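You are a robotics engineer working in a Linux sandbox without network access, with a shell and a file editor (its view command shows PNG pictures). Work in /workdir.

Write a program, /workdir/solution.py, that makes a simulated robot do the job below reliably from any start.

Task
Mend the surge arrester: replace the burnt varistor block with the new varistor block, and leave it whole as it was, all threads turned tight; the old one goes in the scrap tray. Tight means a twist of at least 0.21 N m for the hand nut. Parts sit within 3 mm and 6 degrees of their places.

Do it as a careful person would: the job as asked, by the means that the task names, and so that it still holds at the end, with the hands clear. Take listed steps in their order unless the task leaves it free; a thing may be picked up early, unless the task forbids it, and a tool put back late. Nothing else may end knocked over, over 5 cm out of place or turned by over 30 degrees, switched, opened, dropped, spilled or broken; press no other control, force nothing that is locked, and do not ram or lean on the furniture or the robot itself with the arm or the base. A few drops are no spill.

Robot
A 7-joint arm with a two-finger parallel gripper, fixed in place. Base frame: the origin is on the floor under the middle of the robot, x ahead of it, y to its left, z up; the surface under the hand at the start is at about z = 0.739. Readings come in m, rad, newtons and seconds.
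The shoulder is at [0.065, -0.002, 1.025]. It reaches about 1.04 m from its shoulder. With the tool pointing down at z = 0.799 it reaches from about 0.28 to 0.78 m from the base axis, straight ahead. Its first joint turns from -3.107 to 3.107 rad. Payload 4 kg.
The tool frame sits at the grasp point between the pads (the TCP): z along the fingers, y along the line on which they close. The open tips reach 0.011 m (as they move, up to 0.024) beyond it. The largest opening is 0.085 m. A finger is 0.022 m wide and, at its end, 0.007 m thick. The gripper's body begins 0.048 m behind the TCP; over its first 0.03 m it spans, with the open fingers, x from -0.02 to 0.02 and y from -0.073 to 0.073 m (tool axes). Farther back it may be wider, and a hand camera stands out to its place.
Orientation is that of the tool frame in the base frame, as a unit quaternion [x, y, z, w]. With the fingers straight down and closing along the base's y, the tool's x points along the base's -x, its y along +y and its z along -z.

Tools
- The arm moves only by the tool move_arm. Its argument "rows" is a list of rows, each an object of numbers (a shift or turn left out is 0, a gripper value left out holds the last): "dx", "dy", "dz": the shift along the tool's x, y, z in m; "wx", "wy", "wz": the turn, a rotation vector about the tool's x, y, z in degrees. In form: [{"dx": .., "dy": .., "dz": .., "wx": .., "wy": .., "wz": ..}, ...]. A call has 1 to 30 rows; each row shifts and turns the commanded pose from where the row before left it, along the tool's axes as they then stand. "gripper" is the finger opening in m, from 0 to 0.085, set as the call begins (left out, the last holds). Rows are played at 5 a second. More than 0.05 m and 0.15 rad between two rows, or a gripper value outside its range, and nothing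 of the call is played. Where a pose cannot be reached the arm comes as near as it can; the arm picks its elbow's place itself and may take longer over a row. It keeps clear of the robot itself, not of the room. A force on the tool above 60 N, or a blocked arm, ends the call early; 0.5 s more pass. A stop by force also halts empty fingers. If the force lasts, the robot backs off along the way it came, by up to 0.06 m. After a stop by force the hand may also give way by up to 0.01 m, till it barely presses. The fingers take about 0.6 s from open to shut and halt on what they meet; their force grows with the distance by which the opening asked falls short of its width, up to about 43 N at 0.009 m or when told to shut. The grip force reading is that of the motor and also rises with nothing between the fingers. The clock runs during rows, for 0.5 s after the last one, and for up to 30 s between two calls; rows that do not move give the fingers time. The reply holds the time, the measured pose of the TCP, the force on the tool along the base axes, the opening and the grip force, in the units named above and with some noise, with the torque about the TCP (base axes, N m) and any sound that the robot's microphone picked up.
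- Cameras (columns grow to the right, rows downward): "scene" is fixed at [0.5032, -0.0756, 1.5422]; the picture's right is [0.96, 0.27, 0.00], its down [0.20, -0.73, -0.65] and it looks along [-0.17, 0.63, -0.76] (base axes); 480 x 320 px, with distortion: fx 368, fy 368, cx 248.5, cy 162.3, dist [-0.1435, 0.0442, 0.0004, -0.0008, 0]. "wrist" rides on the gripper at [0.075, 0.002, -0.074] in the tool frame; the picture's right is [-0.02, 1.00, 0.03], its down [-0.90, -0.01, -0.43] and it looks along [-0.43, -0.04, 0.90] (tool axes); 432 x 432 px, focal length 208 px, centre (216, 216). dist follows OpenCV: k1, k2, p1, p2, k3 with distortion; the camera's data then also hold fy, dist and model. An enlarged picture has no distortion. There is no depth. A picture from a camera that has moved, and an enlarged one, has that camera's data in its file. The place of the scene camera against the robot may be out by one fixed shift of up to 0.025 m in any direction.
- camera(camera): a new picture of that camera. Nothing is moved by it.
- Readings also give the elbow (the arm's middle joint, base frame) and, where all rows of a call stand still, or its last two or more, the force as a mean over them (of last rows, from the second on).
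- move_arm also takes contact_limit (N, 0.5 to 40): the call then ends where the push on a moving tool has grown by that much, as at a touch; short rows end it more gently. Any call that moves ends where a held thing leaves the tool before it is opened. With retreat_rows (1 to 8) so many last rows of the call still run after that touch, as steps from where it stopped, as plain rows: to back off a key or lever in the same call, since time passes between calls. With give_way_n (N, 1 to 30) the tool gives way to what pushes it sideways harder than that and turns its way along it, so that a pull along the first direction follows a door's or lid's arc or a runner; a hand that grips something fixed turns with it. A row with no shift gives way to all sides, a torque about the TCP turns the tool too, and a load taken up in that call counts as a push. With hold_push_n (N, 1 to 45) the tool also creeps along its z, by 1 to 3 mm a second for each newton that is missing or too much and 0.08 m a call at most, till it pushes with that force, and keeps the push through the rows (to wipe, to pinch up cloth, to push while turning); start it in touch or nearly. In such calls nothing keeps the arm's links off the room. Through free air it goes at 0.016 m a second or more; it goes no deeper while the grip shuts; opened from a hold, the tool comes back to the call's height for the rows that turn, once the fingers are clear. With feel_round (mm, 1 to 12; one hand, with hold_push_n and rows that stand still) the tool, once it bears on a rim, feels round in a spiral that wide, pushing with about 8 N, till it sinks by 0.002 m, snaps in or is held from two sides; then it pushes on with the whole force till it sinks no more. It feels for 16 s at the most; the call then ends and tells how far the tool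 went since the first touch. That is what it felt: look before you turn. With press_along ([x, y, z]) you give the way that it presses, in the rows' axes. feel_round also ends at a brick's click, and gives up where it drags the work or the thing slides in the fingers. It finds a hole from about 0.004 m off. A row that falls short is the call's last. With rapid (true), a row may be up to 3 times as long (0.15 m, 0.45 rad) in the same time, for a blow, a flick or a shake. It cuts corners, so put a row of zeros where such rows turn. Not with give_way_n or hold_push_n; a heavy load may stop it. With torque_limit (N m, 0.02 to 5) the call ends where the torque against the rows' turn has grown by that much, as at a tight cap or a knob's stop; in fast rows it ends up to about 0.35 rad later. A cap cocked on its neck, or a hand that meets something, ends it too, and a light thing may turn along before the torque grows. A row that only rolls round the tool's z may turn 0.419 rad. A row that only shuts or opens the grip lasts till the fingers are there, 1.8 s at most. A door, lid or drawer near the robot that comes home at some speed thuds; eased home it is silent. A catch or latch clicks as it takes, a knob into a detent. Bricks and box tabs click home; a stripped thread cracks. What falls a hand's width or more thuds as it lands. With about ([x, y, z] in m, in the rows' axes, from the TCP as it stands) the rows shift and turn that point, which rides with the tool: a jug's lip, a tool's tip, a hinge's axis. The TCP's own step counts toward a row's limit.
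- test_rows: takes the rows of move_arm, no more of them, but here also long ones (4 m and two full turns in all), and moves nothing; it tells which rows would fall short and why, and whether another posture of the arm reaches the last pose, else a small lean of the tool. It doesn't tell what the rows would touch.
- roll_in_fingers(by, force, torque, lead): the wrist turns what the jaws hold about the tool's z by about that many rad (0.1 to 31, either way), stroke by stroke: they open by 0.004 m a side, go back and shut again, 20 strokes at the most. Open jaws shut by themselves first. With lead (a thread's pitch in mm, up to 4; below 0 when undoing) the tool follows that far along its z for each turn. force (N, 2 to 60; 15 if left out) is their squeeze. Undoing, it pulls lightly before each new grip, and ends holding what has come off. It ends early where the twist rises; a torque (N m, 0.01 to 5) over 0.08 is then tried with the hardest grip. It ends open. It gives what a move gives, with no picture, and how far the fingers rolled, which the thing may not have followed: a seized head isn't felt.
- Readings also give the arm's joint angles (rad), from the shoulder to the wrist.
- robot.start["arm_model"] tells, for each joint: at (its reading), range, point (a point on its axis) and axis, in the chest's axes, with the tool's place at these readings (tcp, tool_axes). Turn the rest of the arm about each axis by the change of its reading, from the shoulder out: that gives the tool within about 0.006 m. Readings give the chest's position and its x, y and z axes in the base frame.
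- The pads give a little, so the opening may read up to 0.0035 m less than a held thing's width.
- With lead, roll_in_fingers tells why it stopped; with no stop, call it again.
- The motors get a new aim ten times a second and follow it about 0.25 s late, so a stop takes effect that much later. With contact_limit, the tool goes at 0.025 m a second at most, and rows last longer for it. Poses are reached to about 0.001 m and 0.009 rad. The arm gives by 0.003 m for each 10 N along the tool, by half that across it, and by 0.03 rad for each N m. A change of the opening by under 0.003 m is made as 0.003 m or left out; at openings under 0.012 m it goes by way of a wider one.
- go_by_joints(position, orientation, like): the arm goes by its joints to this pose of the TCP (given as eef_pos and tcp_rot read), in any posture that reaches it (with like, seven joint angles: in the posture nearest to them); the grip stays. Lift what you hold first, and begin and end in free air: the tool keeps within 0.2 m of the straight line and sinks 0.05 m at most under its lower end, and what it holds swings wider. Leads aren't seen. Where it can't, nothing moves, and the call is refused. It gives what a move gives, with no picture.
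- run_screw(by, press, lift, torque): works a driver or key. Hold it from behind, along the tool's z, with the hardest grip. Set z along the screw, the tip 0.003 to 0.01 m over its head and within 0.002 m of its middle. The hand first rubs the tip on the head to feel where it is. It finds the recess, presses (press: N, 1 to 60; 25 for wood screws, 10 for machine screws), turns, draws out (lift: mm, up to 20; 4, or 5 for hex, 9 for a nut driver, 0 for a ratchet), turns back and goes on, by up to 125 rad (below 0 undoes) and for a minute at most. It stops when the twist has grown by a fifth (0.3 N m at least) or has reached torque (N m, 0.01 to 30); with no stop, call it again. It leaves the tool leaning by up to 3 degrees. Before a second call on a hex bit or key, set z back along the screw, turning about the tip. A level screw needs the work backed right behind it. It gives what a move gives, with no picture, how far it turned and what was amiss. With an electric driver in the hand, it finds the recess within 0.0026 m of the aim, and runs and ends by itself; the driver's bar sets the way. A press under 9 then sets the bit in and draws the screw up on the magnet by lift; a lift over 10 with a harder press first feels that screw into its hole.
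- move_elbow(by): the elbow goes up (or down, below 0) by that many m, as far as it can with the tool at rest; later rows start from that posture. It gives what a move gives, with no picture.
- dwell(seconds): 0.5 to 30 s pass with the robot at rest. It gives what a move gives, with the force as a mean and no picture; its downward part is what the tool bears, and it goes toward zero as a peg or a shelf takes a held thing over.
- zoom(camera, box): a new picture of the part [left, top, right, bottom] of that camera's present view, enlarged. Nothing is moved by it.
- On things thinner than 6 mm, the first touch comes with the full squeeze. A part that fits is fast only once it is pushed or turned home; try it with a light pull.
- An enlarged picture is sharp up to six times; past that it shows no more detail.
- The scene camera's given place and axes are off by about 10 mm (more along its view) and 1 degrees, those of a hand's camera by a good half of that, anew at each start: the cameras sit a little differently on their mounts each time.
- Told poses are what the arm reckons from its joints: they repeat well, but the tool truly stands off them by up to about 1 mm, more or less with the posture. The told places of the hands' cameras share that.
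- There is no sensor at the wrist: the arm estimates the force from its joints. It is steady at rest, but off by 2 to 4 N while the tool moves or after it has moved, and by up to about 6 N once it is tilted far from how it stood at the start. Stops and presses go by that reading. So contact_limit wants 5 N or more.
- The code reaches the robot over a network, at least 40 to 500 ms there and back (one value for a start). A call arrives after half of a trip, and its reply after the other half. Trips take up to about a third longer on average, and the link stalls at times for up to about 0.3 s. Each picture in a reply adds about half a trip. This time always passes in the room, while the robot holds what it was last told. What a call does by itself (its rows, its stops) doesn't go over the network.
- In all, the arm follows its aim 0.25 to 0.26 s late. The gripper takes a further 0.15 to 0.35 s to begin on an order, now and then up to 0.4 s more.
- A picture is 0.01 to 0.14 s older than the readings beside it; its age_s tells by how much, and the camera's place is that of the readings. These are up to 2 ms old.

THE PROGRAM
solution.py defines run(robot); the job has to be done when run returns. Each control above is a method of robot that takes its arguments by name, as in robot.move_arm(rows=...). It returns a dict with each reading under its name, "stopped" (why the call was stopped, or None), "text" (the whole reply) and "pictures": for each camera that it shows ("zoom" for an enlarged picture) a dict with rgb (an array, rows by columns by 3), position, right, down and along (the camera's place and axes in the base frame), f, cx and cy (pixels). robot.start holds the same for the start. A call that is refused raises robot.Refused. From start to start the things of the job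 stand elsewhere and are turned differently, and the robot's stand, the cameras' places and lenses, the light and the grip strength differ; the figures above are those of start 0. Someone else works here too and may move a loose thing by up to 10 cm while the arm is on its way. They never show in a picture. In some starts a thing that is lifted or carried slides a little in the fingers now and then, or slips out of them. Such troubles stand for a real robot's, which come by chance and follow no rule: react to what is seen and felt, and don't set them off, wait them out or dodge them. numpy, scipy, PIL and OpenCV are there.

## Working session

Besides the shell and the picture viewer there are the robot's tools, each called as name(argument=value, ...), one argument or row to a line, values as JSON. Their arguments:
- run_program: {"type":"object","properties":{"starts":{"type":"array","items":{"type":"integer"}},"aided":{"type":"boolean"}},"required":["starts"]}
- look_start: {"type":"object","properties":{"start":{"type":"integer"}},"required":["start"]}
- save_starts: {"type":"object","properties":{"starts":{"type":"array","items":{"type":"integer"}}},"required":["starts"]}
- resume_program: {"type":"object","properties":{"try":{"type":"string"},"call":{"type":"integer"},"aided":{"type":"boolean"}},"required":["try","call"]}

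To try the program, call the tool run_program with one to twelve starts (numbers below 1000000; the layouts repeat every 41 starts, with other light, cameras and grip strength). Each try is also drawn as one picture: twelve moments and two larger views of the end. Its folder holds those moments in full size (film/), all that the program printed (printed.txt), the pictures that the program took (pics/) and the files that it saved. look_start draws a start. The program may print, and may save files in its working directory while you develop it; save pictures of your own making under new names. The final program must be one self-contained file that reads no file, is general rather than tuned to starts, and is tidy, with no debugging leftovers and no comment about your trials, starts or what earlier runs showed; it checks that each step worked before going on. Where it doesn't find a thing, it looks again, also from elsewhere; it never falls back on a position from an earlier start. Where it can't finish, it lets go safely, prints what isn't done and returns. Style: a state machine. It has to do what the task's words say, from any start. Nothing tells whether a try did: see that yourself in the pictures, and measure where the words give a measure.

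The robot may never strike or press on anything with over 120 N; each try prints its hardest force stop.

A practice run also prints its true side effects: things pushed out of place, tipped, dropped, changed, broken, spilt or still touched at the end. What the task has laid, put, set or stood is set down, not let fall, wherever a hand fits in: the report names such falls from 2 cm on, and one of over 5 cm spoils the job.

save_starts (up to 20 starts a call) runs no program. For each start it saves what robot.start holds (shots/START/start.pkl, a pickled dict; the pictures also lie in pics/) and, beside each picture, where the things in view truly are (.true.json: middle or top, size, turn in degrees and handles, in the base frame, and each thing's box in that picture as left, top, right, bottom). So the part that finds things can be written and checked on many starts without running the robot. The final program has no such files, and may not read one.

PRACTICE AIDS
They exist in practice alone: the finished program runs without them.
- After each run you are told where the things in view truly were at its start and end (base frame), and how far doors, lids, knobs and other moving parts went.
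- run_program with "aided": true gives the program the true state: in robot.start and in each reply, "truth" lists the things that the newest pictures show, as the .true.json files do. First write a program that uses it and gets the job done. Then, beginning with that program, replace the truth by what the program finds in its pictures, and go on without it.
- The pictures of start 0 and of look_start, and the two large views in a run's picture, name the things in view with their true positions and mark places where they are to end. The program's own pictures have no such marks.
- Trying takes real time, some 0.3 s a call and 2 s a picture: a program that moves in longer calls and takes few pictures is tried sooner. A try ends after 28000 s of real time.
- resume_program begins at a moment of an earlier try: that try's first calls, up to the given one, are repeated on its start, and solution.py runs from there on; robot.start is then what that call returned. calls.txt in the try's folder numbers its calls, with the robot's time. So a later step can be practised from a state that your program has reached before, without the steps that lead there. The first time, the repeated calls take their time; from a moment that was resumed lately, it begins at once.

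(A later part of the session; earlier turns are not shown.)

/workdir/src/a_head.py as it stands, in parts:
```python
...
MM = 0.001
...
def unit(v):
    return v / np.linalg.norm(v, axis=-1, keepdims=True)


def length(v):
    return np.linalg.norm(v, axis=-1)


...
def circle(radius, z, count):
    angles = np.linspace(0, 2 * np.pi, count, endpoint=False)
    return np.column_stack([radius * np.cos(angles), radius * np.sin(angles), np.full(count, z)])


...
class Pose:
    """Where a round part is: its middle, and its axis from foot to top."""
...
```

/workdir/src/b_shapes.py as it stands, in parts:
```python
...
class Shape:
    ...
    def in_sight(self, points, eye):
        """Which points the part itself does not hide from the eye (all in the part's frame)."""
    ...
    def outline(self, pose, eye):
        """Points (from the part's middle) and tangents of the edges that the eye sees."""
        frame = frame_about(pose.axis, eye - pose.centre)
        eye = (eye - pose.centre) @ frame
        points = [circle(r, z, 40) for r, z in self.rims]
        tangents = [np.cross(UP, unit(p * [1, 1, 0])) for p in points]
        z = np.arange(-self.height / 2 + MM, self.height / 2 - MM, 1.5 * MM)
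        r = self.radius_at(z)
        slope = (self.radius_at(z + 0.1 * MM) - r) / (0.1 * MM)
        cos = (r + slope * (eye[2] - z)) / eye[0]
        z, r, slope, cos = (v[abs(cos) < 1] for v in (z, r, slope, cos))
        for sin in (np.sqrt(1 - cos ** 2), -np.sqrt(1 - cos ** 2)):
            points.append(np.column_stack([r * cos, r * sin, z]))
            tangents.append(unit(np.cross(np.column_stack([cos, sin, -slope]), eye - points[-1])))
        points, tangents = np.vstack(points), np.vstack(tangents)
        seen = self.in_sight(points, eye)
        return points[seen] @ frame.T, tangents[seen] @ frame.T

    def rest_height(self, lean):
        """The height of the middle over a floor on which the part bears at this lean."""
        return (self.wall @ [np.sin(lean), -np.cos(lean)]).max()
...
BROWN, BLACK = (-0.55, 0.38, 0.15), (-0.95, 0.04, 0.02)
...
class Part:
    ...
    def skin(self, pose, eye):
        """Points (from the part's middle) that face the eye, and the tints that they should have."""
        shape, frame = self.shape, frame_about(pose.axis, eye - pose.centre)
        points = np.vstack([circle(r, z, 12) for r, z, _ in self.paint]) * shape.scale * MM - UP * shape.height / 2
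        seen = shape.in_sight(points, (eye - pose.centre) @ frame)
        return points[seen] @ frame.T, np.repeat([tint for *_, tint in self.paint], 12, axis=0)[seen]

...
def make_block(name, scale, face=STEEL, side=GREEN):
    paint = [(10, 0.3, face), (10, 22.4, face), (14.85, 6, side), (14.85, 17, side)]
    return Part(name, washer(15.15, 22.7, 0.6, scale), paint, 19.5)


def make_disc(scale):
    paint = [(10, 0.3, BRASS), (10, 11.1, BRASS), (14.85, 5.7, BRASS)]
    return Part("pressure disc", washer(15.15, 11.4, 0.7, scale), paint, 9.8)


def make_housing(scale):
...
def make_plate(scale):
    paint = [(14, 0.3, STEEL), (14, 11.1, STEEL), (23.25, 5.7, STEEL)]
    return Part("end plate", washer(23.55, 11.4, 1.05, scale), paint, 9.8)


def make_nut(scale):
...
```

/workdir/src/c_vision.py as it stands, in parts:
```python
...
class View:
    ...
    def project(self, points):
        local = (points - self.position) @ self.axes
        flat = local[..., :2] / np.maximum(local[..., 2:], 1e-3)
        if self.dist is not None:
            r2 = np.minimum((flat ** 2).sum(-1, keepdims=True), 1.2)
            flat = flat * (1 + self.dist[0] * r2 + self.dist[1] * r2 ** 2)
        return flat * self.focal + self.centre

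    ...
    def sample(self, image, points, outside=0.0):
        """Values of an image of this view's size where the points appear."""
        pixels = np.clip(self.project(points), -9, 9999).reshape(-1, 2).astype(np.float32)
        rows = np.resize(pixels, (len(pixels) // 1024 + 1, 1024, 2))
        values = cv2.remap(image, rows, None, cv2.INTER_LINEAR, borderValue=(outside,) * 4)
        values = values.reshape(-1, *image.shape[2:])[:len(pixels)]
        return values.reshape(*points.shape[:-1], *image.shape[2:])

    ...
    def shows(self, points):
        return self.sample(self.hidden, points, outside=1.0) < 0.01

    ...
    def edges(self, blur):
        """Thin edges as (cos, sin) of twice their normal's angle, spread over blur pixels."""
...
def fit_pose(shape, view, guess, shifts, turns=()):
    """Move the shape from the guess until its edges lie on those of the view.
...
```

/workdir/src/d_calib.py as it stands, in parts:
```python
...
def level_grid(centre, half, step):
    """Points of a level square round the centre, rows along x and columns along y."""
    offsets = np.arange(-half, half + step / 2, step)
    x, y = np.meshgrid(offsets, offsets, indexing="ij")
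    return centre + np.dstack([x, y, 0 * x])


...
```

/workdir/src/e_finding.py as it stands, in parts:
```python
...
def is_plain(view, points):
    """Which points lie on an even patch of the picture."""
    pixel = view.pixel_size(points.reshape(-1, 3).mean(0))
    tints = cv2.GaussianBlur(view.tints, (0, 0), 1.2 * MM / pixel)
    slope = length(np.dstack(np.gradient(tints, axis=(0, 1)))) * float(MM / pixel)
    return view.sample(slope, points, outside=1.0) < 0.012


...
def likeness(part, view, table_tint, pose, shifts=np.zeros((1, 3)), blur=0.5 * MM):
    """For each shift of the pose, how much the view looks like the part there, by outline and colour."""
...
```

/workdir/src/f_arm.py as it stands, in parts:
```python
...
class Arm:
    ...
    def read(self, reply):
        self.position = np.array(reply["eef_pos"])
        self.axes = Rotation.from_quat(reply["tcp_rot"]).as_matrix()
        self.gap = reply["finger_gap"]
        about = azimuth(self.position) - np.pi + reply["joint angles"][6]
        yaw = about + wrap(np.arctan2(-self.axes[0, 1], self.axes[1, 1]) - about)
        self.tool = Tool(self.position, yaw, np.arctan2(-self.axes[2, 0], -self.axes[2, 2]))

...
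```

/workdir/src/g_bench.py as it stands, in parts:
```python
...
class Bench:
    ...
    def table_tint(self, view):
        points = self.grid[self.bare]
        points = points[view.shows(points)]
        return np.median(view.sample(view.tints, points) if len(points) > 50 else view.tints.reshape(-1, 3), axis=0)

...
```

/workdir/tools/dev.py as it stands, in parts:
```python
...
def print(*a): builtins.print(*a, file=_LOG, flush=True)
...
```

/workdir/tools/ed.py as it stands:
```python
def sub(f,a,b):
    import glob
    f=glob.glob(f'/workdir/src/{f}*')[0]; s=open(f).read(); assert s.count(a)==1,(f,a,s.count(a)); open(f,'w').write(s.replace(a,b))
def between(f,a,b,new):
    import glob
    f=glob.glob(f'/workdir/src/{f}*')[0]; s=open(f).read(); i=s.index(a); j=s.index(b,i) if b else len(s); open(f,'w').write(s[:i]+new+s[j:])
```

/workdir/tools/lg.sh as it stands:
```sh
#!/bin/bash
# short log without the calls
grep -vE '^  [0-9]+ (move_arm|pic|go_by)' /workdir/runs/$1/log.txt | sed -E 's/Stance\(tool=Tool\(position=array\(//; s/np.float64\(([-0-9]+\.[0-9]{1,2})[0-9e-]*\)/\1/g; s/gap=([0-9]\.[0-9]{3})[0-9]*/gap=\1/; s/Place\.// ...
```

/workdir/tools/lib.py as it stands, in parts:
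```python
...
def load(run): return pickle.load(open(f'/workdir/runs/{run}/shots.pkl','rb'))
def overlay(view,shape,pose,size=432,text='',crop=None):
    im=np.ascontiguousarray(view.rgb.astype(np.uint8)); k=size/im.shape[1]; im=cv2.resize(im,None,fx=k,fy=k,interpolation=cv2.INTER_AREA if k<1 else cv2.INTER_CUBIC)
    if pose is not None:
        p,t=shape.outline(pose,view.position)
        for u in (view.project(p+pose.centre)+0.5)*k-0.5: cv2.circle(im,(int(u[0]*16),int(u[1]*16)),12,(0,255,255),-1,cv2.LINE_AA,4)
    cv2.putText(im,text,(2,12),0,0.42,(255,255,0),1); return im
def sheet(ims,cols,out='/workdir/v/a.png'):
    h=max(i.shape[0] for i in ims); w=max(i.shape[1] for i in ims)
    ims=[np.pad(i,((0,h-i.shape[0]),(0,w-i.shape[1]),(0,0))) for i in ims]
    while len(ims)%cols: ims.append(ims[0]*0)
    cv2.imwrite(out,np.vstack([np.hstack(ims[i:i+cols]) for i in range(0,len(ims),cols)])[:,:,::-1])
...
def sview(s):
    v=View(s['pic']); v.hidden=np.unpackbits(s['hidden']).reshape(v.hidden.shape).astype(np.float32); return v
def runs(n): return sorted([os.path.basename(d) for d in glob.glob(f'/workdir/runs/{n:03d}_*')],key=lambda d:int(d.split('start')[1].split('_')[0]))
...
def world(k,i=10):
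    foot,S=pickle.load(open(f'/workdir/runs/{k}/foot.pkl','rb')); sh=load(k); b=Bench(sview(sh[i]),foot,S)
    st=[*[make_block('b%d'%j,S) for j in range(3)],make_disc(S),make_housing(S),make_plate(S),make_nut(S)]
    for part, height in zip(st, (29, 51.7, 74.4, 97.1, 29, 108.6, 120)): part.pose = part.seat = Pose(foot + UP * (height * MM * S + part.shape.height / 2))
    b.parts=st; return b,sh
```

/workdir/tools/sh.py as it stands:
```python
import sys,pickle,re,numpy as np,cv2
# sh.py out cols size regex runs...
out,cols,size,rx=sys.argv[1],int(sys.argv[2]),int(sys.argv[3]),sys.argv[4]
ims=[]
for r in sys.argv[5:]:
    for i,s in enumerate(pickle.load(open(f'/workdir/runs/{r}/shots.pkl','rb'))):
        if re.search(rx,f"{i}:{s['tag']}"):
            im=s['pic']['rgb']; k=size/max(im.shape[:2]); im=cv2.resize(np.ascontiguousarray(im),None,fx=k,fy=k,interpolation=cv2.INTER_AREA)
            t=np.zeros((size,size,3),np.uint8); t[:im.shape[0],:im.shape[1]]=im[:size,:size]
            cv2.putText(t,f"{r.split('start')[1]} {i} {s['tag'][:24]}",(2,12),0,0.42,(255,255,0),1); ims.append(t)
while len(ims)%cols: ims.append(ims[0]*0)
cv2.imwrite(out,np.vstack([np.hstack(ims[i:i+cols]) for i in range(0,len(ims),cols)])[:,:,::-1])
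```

```bash
cd /workdir && rm -f v/a.png; python tools/sh.py v/a.png 4 320 '^(32|33|34|36|38|52|54|55):' 010_start0; python - <<'E'
exec(open('/workdir/tools/lib.py').read())
sh=load('010_start0')
for i,s in enumerate(sh):
    if i>=32 and s['truth']:
        for t in s['truth']:
            if 'burnt' in t['name'] or 'worn' in t['name']: print(i,t['name'],(np.array(t['centre'])-s['p'])@s['R']*1000,t['tilt'])
E
for s in 7 9; do tools/lg.sh 010_start$s | tail -22; done
```

```text
32 burnt varistor block [-0.19 -0.39 56.7 ] 0
33 burnt varistor block [ 0.28 -0.22 16.7 ] 0
34 burnt varistor block [ 0.72 -0.17 20.5 ] 0
35 burnt varistor block [ 0.18 -0.12 19.88] 6
36 burnt varistor block [ 0.31  0.53 22.2 ] 0
37 burnt varistor block [ 0.81 -0.03 22.33] 5
38 burnt varistor block [ 0.34  0.67 26.9 ] 0
39 burnt varistor block [ 1.01 -0.45 26.74] 5
40 burnt varistor block [ 0.92  0.45 29.8 ] 1
41 burnt varistor block [ 0.55  0.3  30.5 ] 6
42 burnt varistor block [ 0.27  0.17 30.2 ] 1
43 burnt varistor block [ 0.5  -0.37 30.8 ] 5
44 burnt varistor block [ 0.76  0.4  29.9 ] 0
45 burnt varistor block [ 0.96 -0.51 30.87] 6
46 burnt varistor block [ 0.37 -0.03 30.6 ] 0
47 burnt varistor block [ 0.32  0.19 30.41] 5
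48 burnt varistor block [ 0.37 -0.21 30.6 ] 0
49 burnt varistor block [-0.02 -0.48 29.86] 6
50 burnt varistor block [ 1.03  0.05 30.5 ] 0
51 burnt varistor block [ 0.83  0.33 30.47] 6
52 burnt varistor block [ 0.79 -0.32 30.49] 0
53 burnt varistor block [ 1.08  0.12 32.34] 4
54 burnt varistor block [ 0.89 -0.02 32.  ] 1
 grasp [0.364, 0.161, 0.767]), yaw=4.01, tilt=0.61), gap=0.05, cost=4.72) 3.53
 confirm burnt block [ 5.464 1.635 -3.262] [0.608 0.777 0.160] 0.2 0.0
STATE FIND burnt block TRAY
 rough 0.54 Pose(centre=([0.318, 0.193, 0.755]), axis=([0.587, 0.809 , 0. ]))
 examine [0.6 0.58 0.59 0.16 0.41] Pose(centre=([0.317, 0.193, 0.755]), axis=([0.639, 0.768, 0.006 ]))
STATE PICK_UP burnt block TRAY
 grasp [0.324, 0.202, 0.769]), yaw=4.01, tilt=0.61), gap=0.05, cost=5.15) 3.37
 confirm burnt block [ 5.134 -5.850 -4.653] [0.686 0.725 0.037] 0.26 0.02
STATE FIND burnt block TRAY
 rough 0.57 Pose(centre=([0.256, 0.174, 0.755]), axis=([1., 0., 0.]))
 examine [0.08 0.06 0.08 0.03 0.05] Pose(centre=([0.255, 0.178, 0.752]), axis=([ 0.994, 0.089 , -0.05 ]))
 rough 0.55 Pose(centre=([0.278, 0.226, 0.755]), axis=([0.587, 0.809 , 0. ]))
 examine [0.6 0.59 0.6 0.17 0.51] Pose(centre=([0.277, 0.227, 0.755]), axis=([0.641, 0.767 , 0.003]))
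STATE PICK_UP burnt block TRAY
 grasp [0.284, 0.236, 0.769]), yaw=4.01, tilt=0.61), gap=0.05, cost=5.19) 3.2
 confirm burnt block [-2.800 5.675 -2.187] [0.618 0.764 0.180] 0.21 0.16
STATE FIND burnt block TRAY
 rough 0.52 Pose(centre=([0.194, 0.296, 0.755]), axis=([0.587, 0.809 , 0. ]))
 examine [0.71 0.57 0.63 0.41 0.12] Pose(centre=([0.192 , 0.295, 0.754]), axis=([0.641, 0.766, 0.021]))
STATE PICK_UP burnt block TRAY
Stopped, as the step PICK_UP keeps failing. Not done: the burnt block is not in the scrap tray; the new block is not fitted; the sound varistor block is not fitted; the s
CPU 67
 examine [0.46 0.46 0.16 0.21 0.16] Pose(centre=([0.402, 0.374 , 0.750]), axis=([-0.326 , -0.083, 0.941]))
STATE PICK_UP burnt block TRAY
 grasp [0.396, 0.372, 0.768]), yaw=0.25, tilt=0.34), gap=0.04, cost=0.75) -0.58
 confirm burnt block [-3.517 -1.170 2.641] [-0.022 0.004 0.999] 0.76 0.0
STATE FIND burnt block TRAY
 rough 0.38 Pose(centre=([0.399, 0.373 , 0.752]), axis=([0., 0., 1.]))
 examine [0.41 0.41 0.17 0.16 0.17] Pose(centre=([0.402, 0.374 , 0.751 ]), axis=([-0.317, -0.108, 0.942]))
STATE PICK_UP burnt block TRAY
 grasp [0.396, 0.371, 0.768]), yaw=0.32, tilt=0.34), gap=0.04, cost=1.04) -0.51
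 confirm burnt block [-3.192 -0.918 2.232] [-0.027 0.000 0.999] 0.75 0.0
STATE FIND burnt block TRAY
 rough 0.37 Pose(centre=([0.399, 0.373 , 0.752]), axis=([0., 0., 1.]))
 examine [0.44 0.44 0.17 0.16 0.17] Pose(centre=([0.402, 0.374, 0.750]), axis=([-0.358, -0.119 , 0.925]))
STATE PICK_UP burnt block TRAY
 grasp [0.396, 0.372, 0.768 ]), yaw=0.32, tilt=0.34), gap=0.04, cost=1.18) -0.52
 confirm burnt block [-3.119 -1.533 2.584 ] [-0.030 0.000 0.999] 0.77 0.0
STATE FIND burnt block TRAY
 rough 0.37 Pose(centre=([0.399, 0.373, 0.752]), axis=([0., 0., 1.]))
 examine [0.43 0.43 0.19 0.16 0.15] Pose(centre=([0.402, 0.374 , 0.750]), axis=([-0.327, -0.089, 0.940]))
STATE PICK_UP burnt block TRAY
Stopped, as the step PICK_UP keeps failing. Not done: the burnt block is not in the scrap tray; the new block is not fitted; the pressure disc is not fitted; the porcelai
CPU 53
```

View /workdir/v/a.png

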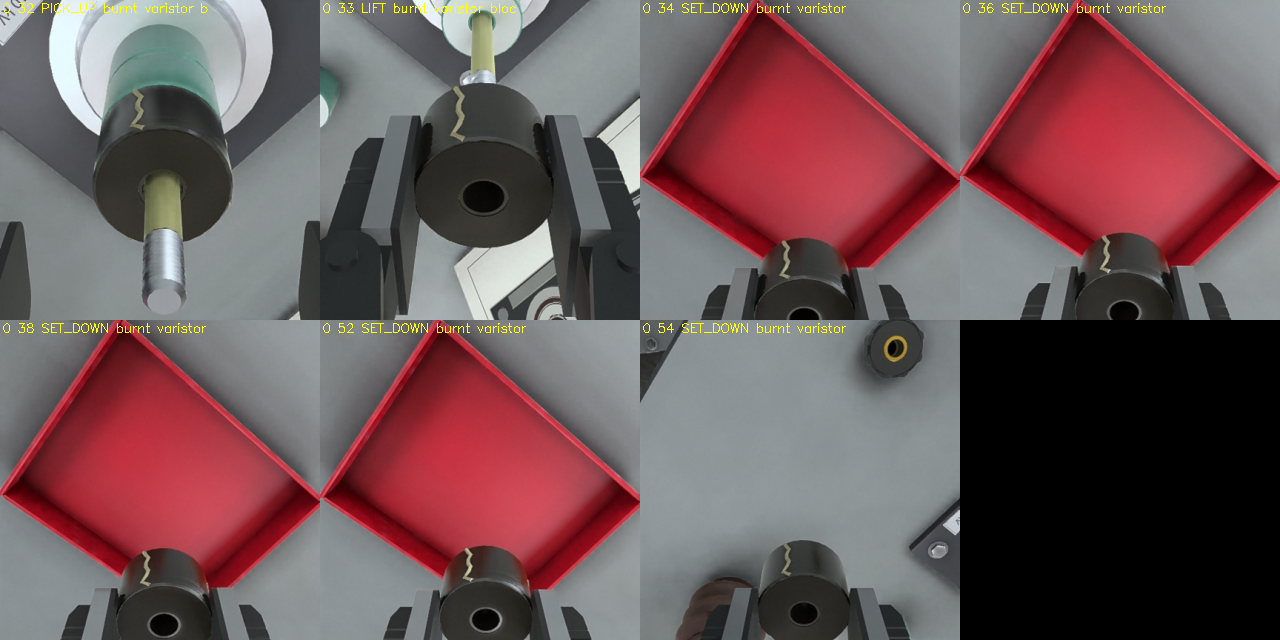

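```bash
cd /workdir && n=$(grep -n "STATE PICK_UP burnt" runs/010_start7/log.txt | head -1 | cut -d: -f1); sed -n "$n,$((n+75))p" runs/010_start7/log.txt | cut -c1-200 | sed 's/np.float64//g; s/array//g'; python - <<'E'
exec(open('/workdir/tools/lib.py').read())
sh=load('010_start7')
last=None
for i,s in enumerate(sh):
    if s['truth'] and 'burnt' in s['tag']:
        for t in s['truth']:
            if 'burnt' in t['name']: print(i,s['tag'][:8],t['centre'],t['tilt'],end=' | ')
E
```

```text
STATE PICK_UP burnt varistor block Place.TRAY
    grasp Stance(tool=Tool(position=([0.3274, 0.504 , 0.7981]), yaw=(0.02297236940426428), tilt=(0.5235987755982988)), gap=(0.046723999999999856), cost=(2.
  152 move_arm 1 {'gripper': 0.047} t 482.9 p [0.5938, 0.2653, 0.8076] F [0.7, 2.6, 1.6] g 0.0472 q [0.64, 0.87, -0.14, 1.51, 0.89, 0.84, 1.18]  
  153 move_arm 21  t 487.8 p [0.3266, 0.5045, 0.8374] F [1.1, 2.7, 1.3] g 0.0472 q [1.15, 0.8, -0.34, 1.58, 1.0, 0.96, 1.11]  
  154 pic 46 0.038361999999999924
    confirm burnt varistor block [-1.8939  1.2365 -0.0041] [0. 0. 1.] 0.55 0.34
  155 move_arm 3  t 489.2 p [0.3267, 0.5043, 0.8233] F [-0.3, 3.0, 1.1] g 0.0472 q [1.14, 0.82, -0.34, 1.59, 1.02, 0.92, 1.09]  
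  156 move_arm 2  t 490.2 p [0.3254, 0.5056, 0.8233] F [-0.3, 2.3, 0.6] g 0.0472 q [1.15, 0.82, -0.33, 1.59, 1.02, 0.93, 1.08]  
  157 move_arm 8 {'contact_limit': 7} t 492.4 p [0.3249, 0.5052, 0.798] F [0.3, 3.2, 1.4] g 0.0472 q [1.17, 0.87, -0.31, 1.59, 1.05, 0.9, 1.03]  
  158 move_arm 1 {'gripper': 0.021} t 493.8 p [0.3249, 0.5051, 0.7983] F [0.3, 1.5, 1.9] g 0.0328 q [1.17, 0.87, -0.31, 1.59, 1.05, 0.9, 1.03]  
STATE LIFT burnt varistor block Place.TRAY
  159 move_arm 14 {'contact_limit': 25} t 499.6 p [0.326, 0.5049, 0.922] F [0.6, 1.4, 0.1] g 0.0328 q [1.11, 0.68, -0.41, 1.5, 0.9, 1.1, 1.27]  
  160 pic 47 0.038361999999999924
    hold [0.0979 0.4659 0.6935] 0.57 [-1.7902 -0.0297  2.4923] 0.003 0.61
STATE SET_DOWN burnt varistor block Place.TRAY
    release Stance(tool=Tool(position=([0.3099, 0.3688, 0.7746]), yaw=(-0.616522942927394), tilt=(0.5257740287200906)), gap=(0.052723999999999854), cost=(0
  161 move_arm 12  t 503.1 p [0.31, 0.3684, 0.8946] F [0.7, 1.4, 1.4] g 0.0328 q [1.11, 0.63, -0.3, 1.69, 0.71, 1.2, 0.77]  
  162 pic 48 0.1
    ground 484 0
  163 move_arm 8  t 505.4 p [0.3097, 0.3691, 0.7996] F [1.0, 1.7, 1.3] g 0.0328 q [1.15, 0.8, -0.25, 1.74, 0.8, 1.02, 0.61]  
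  164 move_arm 10 {'contact_limit': 6} t 507.9 p [0.3106, 0.3694, 0.7715] F [0.4, 1.4, 1.4] g 0.0328 q [1.15, 0.86, -0.23, 1.74, 0.83, 0.97, 0.57] stopped in row 10: the force on the tool changed by a
  165 move_arm 1 {'gripper': 0.053} t 509.1 p [0.3106, 0.3694, 0.7715] F [0.4, 1.4, 0.5] g 0.0532 q [1.15, 0.86, -0.23, 1.74, 0.83, 0.97, 0.57]  
  166 move_arm 4  t 510.5 p [0.3105, 0.3692, 0.8121] F [0.4, 1.0, 1.2] g 0.0532 q [1.14, 0.77, -0.26, 1.74, 0.79, 1.04, 0.62]  
  167 pic 49 0.038361999999999924
    confirm burnt varistor block [ 0.9169 -1.2712  0.0019] [0. 0. 1.] 0.81 0.07
STATE FIND burnt varistor block Place.TRAY
  168 move_arm 2  t 511.8 p [0.3105, 0.3691, 0.8118] F [0.6, 1.0, 1.2] g 0.0532 q [1.14, 0.77, -0.26, 1.74, 0.79, 1.04, 0.62]  
  169 move_arm 1 {'gripper': 0.085} t 513.0 p [0.3102, 0.3693, 0.8114] F [-1.0, 2.4, 1.3] g 0.0853 q [1.14, 0.78, -0.26, 1.74, 0.79, 1.04, 0.63]  
  170 move_arm 14  t 516.4 p [0.2647, 0.3444, 1.0027] F [0.4, 3.3, 0.7] g 0.0853 q [0.38, 0.35, -0.93, 1.74, 0.39, 1.15, 2.06]  
  171 pic 50 0.15
    rough 0.42 Pose(centre=([0.2613, 0.2393, 0.7555]), axis=([0.5878, 0.809 , 0.    ]))
  172 pic 51 0.038361999999999924
    examine [0.12 0.12 0.64 0.15 0.13] Pose(centre=([0.2437, 0.2511, 0.7543]), axis=([0.6406, 0.7669, 0.0401]))
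STATE PICK_UP burnt varistor block Place.TRAY
    grasp Stance(tool=Tool(position=([0.251 , 0.2599, 0.7681]), yaw=(4.016496638189796), tilt=(0.6108652381980153)), gap=(0.052723999999999854), cost=(5.03
  173 move_arm 1 {'gripper': 0.053} t 522.3 p [0.2648, 0.3444, 1.0027] F [0.4, 3.1, 0.5] g 0.0532 q [0.38, 0.35, -0.93, 1.74, 0.39, 1.15, 2.06]  
  174 move_arm 28  t 528.5 p [0.2521, 0.2608, 0.8083] F [1.8, -0.7, 1.4] g 0.0532 q [0.78, 0.84, -0.21, 1.66, 0.1, 1.27, -0.16]  
  175 pic 52 0.038361999999999924
    confirm burnt varistor block [ 4.1714 -3.5294 -5.2577] [ 0.5575  0.8276 -0.0655] 0.22 0.16
STATE FIND burnt varistor block Place.TRAY
  176 move_arm 2  t 529.8 p [0.2521, 0.2609, 0.8084] F [1.9, -0.9, 1.4] g 0.0532 q [0.78, 0.84, -0.21, 1.66, 0.1, 1.27, -0.16]  
  177 move_arm 1 {'gripper': 0.085} t 531.0 p [0.2521, 0.2608, 0.8085] F [2.1, -0.4, 0.3] g 0.0853 q [0.78, 0.83, -0.21, 1.66, 0.1, 1.26, -0.16]  
  178 move_arm 28  t 537.2 p [0.2666, 0.3366, 1.0016] F [-1.0, 0.8, -0.5] g 0.0853 q [0.35, 0.34, -0.94, 1.76, 0.38, 1.15, 2.07]  
  179 pic 53 0.15
    rough 0.54 Pose(centre=([0.2027, 0.2841, 0.7555]), axis=([0.5878, 0.809 , 0.    ]))
  180 pic 54 0.038361999999999924
    examine [0.65 0.66 0.13 0.09 0.15] Pose(centre=([0.2049, 0.2821, 0.7559]), axis=([0.6411, 0.7659, 0.0484]))
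STATE PICK_UP burnt varistor block Place.TRAY
    grasp Stance(tool=Tool(position=([0.2122, 0.2908, 0.7698]), yaw=(4.01541592019571), tilt=(0.6108652381980153)), gap=(0.052723999999999854), cost=(5.028
  181 move_arm 1 {'gripper': 0.053} t 542.8 p [0.2666, 0.3366, 1.0016] F [-0.9, 1.0, -0.6] g 0.0532 q [0.35, 0.34, -0.94, 1.76, 0.38, 1.15, 2.07]  
  182 move_arm 28  t 549.1 p [0.2121, 0.291, 0.8102] F [1.3, 1.2, -0.2] g 0.0532 q [0.87, 0.84, -0.24, 1.64, 0.06, 1.27, -0.24]  
  183 pic 55 0.038361999999999924
    confirm burnt varistor block [-8.7743  0.7435  7.1876] [0.623  0.7807 0.049 ] 0.15 0.1
STATE FIND burnt varistor block Place.TRAY
  184 move_arm 2  t 550.4 p [0.2121, 0.291, 0.8104] F [1.5, 1.1, -0.2] g 0.0532 q [0.87, 0.84, -0.24, 1.64, 0.06, 1.27, -0.24]  
  185 move_arm 1 {'gripper': 0.085} t 551.6 p [0.2121, 0.291, 0.8103] F [1.3, 1.0, -0.3] g 0.0853 q [0.87, 0.84, -0.24, 1.64, 0.06, 1.27, -0.24]  
  186 move_arm 29  t 558.0 p [0.2112, 0.3643, 1.0026] F [0.7, 1.4, 0.9] g 0.0853 q [0.46, 0.35, -1.02, 1.77, 0.42, 1.16, 2.03]  
  187 pic 56 0.15
    rough 0.44 Pose(centre=([0.1619, 0.2531, 0.7555]), axis=([0.9511, 0.309 , 0.    ]))
  188 pic 57 0.038361999999999924
    examine [0.06 0.06 0.06 0.07 0.06] Pose(centre=([0.1643, 0.2584, 0.7527]), axis=([-0.3945,  0.8989, -0.1907]))
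    rough 0.36 Pose(centre=([0.2679, 0.2131, 0.7555]), axis=([0.5878, 0.809 , 0.    ]))
  189 pic 58 0.038361999999999924
    examine [0.37 0.32 0.36 0.11 0.11] Pose(centre=([0.2697, 0.2112, 0.7566]), axis=([0.5373, 0.8434, 0.0064]))
STATE PICK_UP burnt varistor block Place.TRAY
    grasp Stance(tool=Tool(position=([0.2758, 0.2208, 0.7704]), yaw=(4.145160333239733), tilt=(0.6108652381980153)), gap=(0.052723999999999854), cost=(5.15
  190 move_arm 1 {'gripper': 0.053} t 564.1 p [0.2112, 0.3643, 1.0027] F [0.6, 1.2, 0.9] g 0.0532 q [0.46, 0.35, -1.02, 1.77, 0.42, 1.16, 2.03]  
  191 move_arm 28  t 570.3 p [0.2742, 0.2205, 0.8105] F [1.1, -1.4, 0.8] g 0.0532 q [0.74, 0.81, -0.22, 1.72, 0.21, 1.25, -0.06]  
  192 pic 59 0.038361999999999924
    confirm burnt varistor block [-0.1828 -1.4047 -4.0954] [ 0.5834  0.811  -0.0429] 0.1 0.03
STATE FIND burnt varistor block Place.TRAY
  193 move_arm 2  t 571.6 p [0.2743, 0.2206, 0.8105] F [1.2, -1.6, 0.8] g 0.0532 q [0.74, 0.81, -0.22, 1.72, 0.21, 1.25, -0.06]  
  194 move_arm 1 {'gripper': 0.085} t 573.1 p [0.2743, 0.2206, 0.8105] F [1.3, -1.7, 0.8] g 0.0853 q [0.74, 0.81, -0.22, 1.72, 0.21, 1.25, -0.06]  
  195 move_arm 25  t 578.7 p [0.3153, 0.3007, 1.003] F [-1.8, 2.2, 1.6] g 0.0853 q [0.23, 0.31, -0.88, 1.76, 0.34, 1.14, 2.11]  
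  196 pic 60 0.15
    rough 0.53 Pose(centre=([0.2147, 0.2802, 0.7555]), axis=([0.5878, 0.809 , 0.    ]))
46 PICK_UP  [0.336, 0.505, 0.78] 0 | 47 LIFT bur [0.337, 0.505, 0.903] 0 | 49 SET_DOWN [0.32, 0.363, 0.753] 0 | 50 FIND bur [0.32, 0.363, 0.753] 0 | 53 FIND bur [0.32, 0.363, 0.753] 0 | 56 FIND bur [0.32, 0.363, 0.753] 0 | 60 FIND bur [0.32, 0.363, 0.753] 0 | 63 FIND bur [0.32, 0.363, 0.753] 0 | 65 FIND bur [0.32, 0.363, 0.753] 0 | 66 PICK_UP  [0.32, 0.363, 0.753] 0 | 67 FIND bur [0.32, 0.363, 0.753] 0 | 70 FIND bur [0.32, 0.363, 0.753] 0 | 80 FIND bur [0.32, 0.363, 0.753] 0 | 
```

```bash
cd /workdir && rm -f v/a.png; python - <<'E'
exec(open('/workdir/tools/lib.py').read())
b,sh=world('010_start7')
blk=make_block('x',b.scale)
ims=[overlay(sview(sh[46]),blk.shape,None,320,'46'),overlay(sview(sh[49]),blk.shape,None,320,'49'),overlay(sview(sh[50]),blk.shape,None,320,'50'),
overlay(sview(sh[51]),blk.shape,Pose(np.array([0.2437, 0.2511, 0.7543]),np.array([0.6406, 0.7669, 0.0401])),320,'51'),overlay(sview(sh[52]),blk.shape,None,320,'52'),
overlay(sview(sh[54]),blk.shape,Pose(np.array([0.2049, 0.2821, 0.7559]),np.array([0.6406, 0.7669, 0.0401])),320,'54')]
b,sh=world('010_start9')
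ims+=[overlay(sview(sh[-2]),blk.shape,None,320,'9'),overlay(sview(sh[-3]),blk.shape,None,320,'9')]
sheet(ims,4)
E
```

```text
(no output)
```

View /workdir/v/a.png

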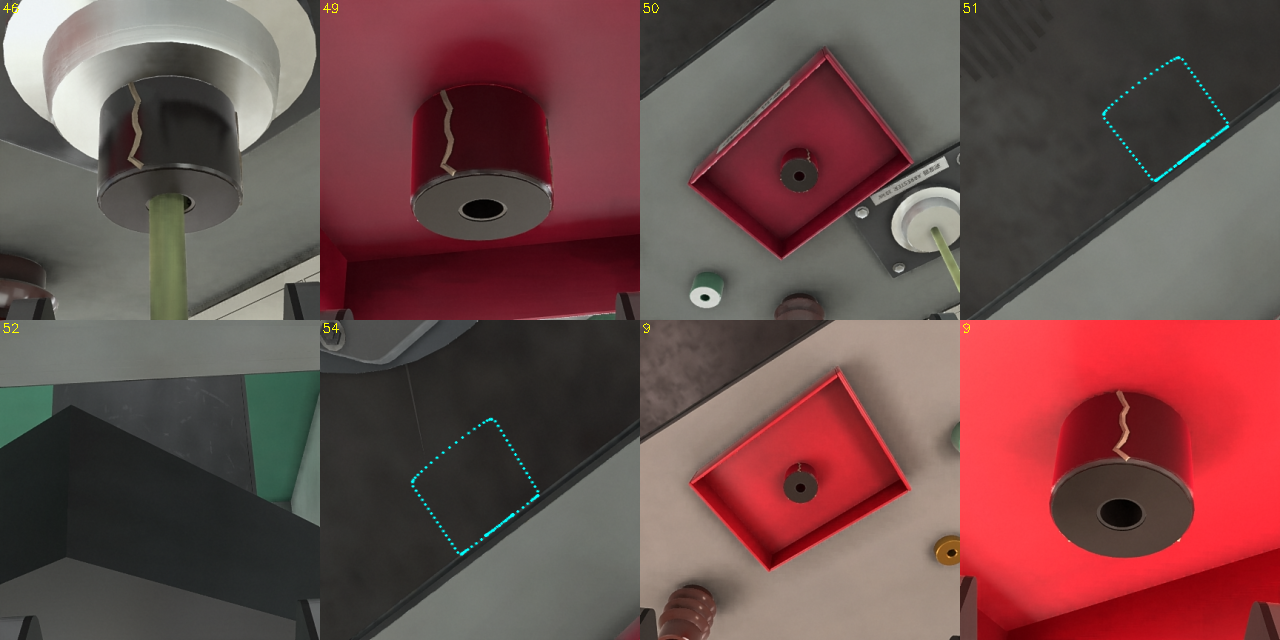

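```bash
cd /workdir && rm -f v/a.png; python - <<'E'
exec(open('/workdir/tools/lib.py').read())
ims=[]
for k in runs(10):
    b,sh=world(k); n=0
    for i,s in enumerate(sh):
        if s['half']==0.1 and ('burnt' in s['tag'] or 'housing' in s['tag']):
            if 'burnt' in s['tag']:
                n+=1
                if n>1: continue
            v=sview(s); e=length(v.edges(1.5))
            im=v.rgb.copy(); im[e>0.3]=(255,255,0)
            g=level_grid(s['point'],0.045 if 'housing' in s['tag'] else 0.02,2*MM).reshape(-1,3)
            for p,ok in zip(v.project(g),is_plain(v,g)): cv2.circle(im,(int(p[0]),int(p[1])),1,(0,255,0) if ok else (0,0,255),-1)
            ims.append(cv2.resize(im.astype(np.uint8),(320,320),interpolation=cv2.INTER_AREA))
sheet(ims,5)
E
```

```text
(no output)
```

View /workdir/v/a.png

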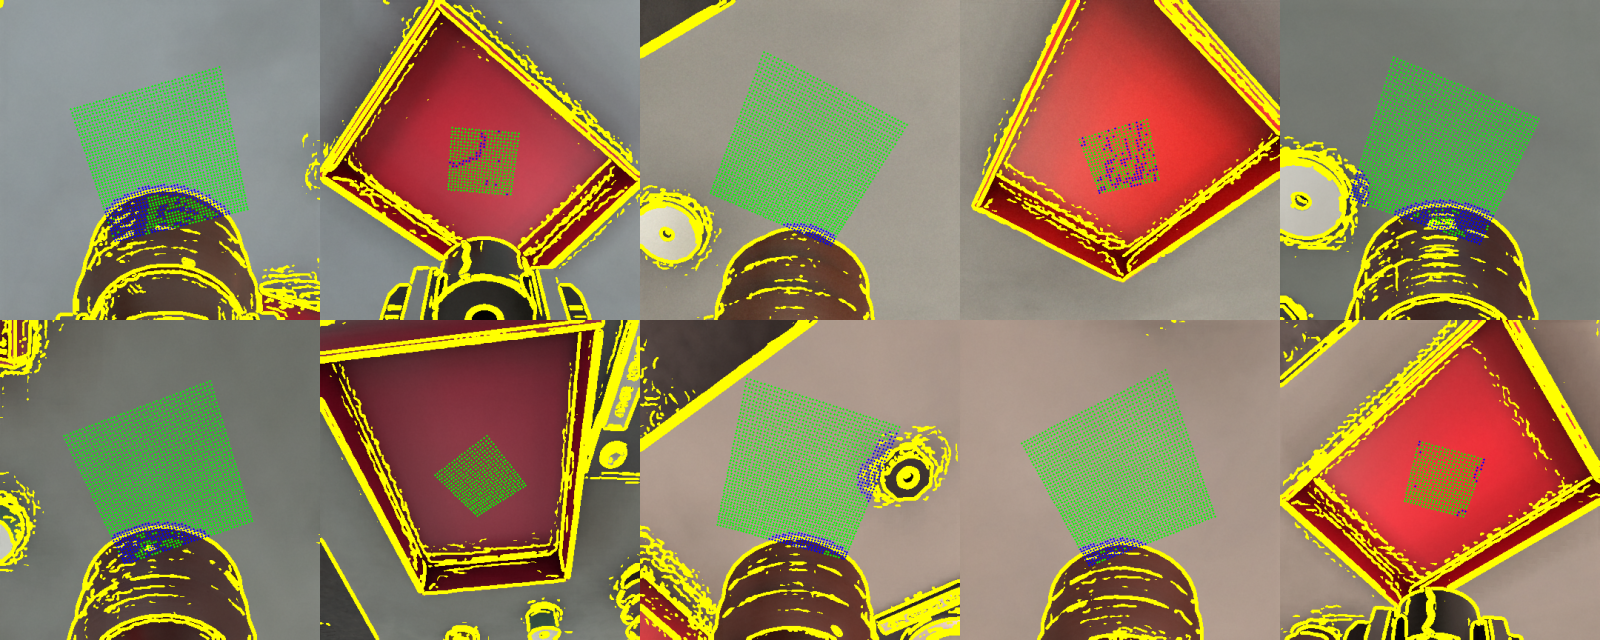

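```bash
cd /workdir && python - <<'E'
import sys; sys.path.insert(0,'tools')
from ed import *
sub('b_','''        seen = self.in_sight(points, eye)
        return points[seen] @ frame.T, tangents[seen] @ frame.T
''','''        seen = self.in_sight(points, eye)
        points, tangents = points[seen], tangents[seen]
        _, distinct = np.unique(np.round(unit(points - eye) * length(eye) / (1.2 * MM)), axis=0, return_index=True)
        return points[distinct] @ frame.T, tangents[distinct] @ frame.T
''')
E
cat > tools/t5.py <<'E'
# edge support and likeness at the true poses, and where the part is absent
exec(open('/workdir/tools/lib.py').read())
import collections
R=collections.defaultdict(list)
for k in [r for n in sys.argv[1:] for r in runs(int(n))]:
    b,sh=world(k); S=b.scale
    P={'hand nut':make_nut(S),'end plate':make_plate(S),'porcelain housing':make_housing(S),'pressure disc':make_disc(S),'varistor block':make_block('b',S),'burnt varistor block':make_block('c',S,BLACK,BLACK)}
    for i,s in enumerate(sh):
        if i<11 or not s['truth'] or not s['half'] or s['half']>0.09: continue
        v=sview(s); tint=b.table_tint(v)
        for t in s['truth']:
            nm=[n for n in P if t['name'].startswith(n)] or ['pressure disc']*('disc' in t['name'])
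            if not nm or t['tilt']>2 or length(np.array(t['centre'])-s['point'])>0.008: continue
            p=P[nm[0]]
            pose,e=fit_pose(p.shape,v,Pose(np.array(t['centre'])),np.diag([2,2,1])*MM)
            sk,w=p.skin(pose,v.position); tt=v.sample(v.tints,pose.centre+sk)-tint
            _,e0=fit_pose(p.shape,v,Pose(np.array(t['centre'])+[0.02,0.012,0]),np.diag([3,3,.02])*MM)
            R[nm[0]].append((e,likeness(p,v,tint,pose)[0],e0,*np.median(tt,0)))
for n,r in R.items():
    r=np.array(r); print(n,len(r),'edges',np.percentile(r[:,0],[0,10,50]),'like',np.percentile(r[:,1],[0,10,50]),'off',np.percentile(r[:,2],[50,100]),'tint',r[:,3:].min(0),r[:,3:].max(0))
E
python tools/t5.py 10
```

```text
varistor block 16 edges [0.34 0.41 0.72] like [0.17 0.19 0.64] off [0.13 0.22] tint [-0.66 -0.41 -0.04] [0.51 0.03 0.15]
hand nut 22 edges [0.54 0.55 0.6 ] like [0.42 0.5  0.56] off [0.14 0.58] tint [-1.2   0.01 -0.04] [-0.58  0.08  0.09]
end plate 12 edges [0.66 0.68 0.7 ] like [0.52 0.68 0.76] off [0.1  0.16] tint [-0.04 -0.01 -0.03] [0.58 0.04 0.02]
porcelain housing 12 edges [0.56 0.58 0.62] like [0.33 0.33 0.46] off [0.16 0.73] tint [-0.85  0.27 -0.  ] [-0.41  0.42  0.17]
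pressure disc 12 edges [0.61 0.62 0.74] like [0.3  0.31 0.41] off [0.13 0.65] tint [-0.65  0.06  0.48] [0.45 0.29 1.04]
burnt varistor block 33 edges [0.38 0.41 0.62] like [0.   0.   0.27] off [0.11 0.55] tint [-1.03 -2.02 -0.02] [0.56 0.13 0.53]
```

```bash
cd /workdir && python - <<'E'
exec(open('/workdir/tools/lib.py').read())
for k in runs(10):
    b,sh=world(k); T=[]; miss=0
    for s in sh[11:]:
        v=sview(s); p=b.grid[b.bare]; n=v.shows(p).sum()
        if n>50: T.append(b.table_tint(v)-b.tint)
        else: miss+=1
    T=np.array(T); print(k,b.tint,len(T),miss,np.percentile(T,[0,10,50,90,100],axis=0).T.round(2).tolist())
E
```

```text
010_start0 [ 5.05 -0.02  0.04] 44 0 [[-0.59, -0.12, -0.03, 0.05, 0.09], [-0.03, -0.03, -0.02, 0.0, 0.13], [-0.05, -0.05, -0.04, 0.0, 0.46]]
010_start3 [5.03 0.05 0.07] 49 0 [[-0.59, -0.08, -0.01, 0.09, 0.21], [-0.02, -0.02, -0.01, 0.0, 0.0], [-0.0, 0.0, 0.0, 0.01, 0.02]]
010_start7 [4.88 0.07 0.01] 66 5 [[-1.06, -0.2, -0.1, 0.0, 0.05], [-0.1, -0.09, -0.09, -0.08, 1.28], [-0.39, 0.04, 0.04, 0.05, 0.06]]
010_start9 [5.22 0.03 0.11] 55 1 [[-1.45, -1.37, -0.18, -0.13, -0.11], [0.08, 0.08, 0.09, 2.14, 2.21], [-0.53, -0.49, -0.02, -0.01, -0.01]]
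```

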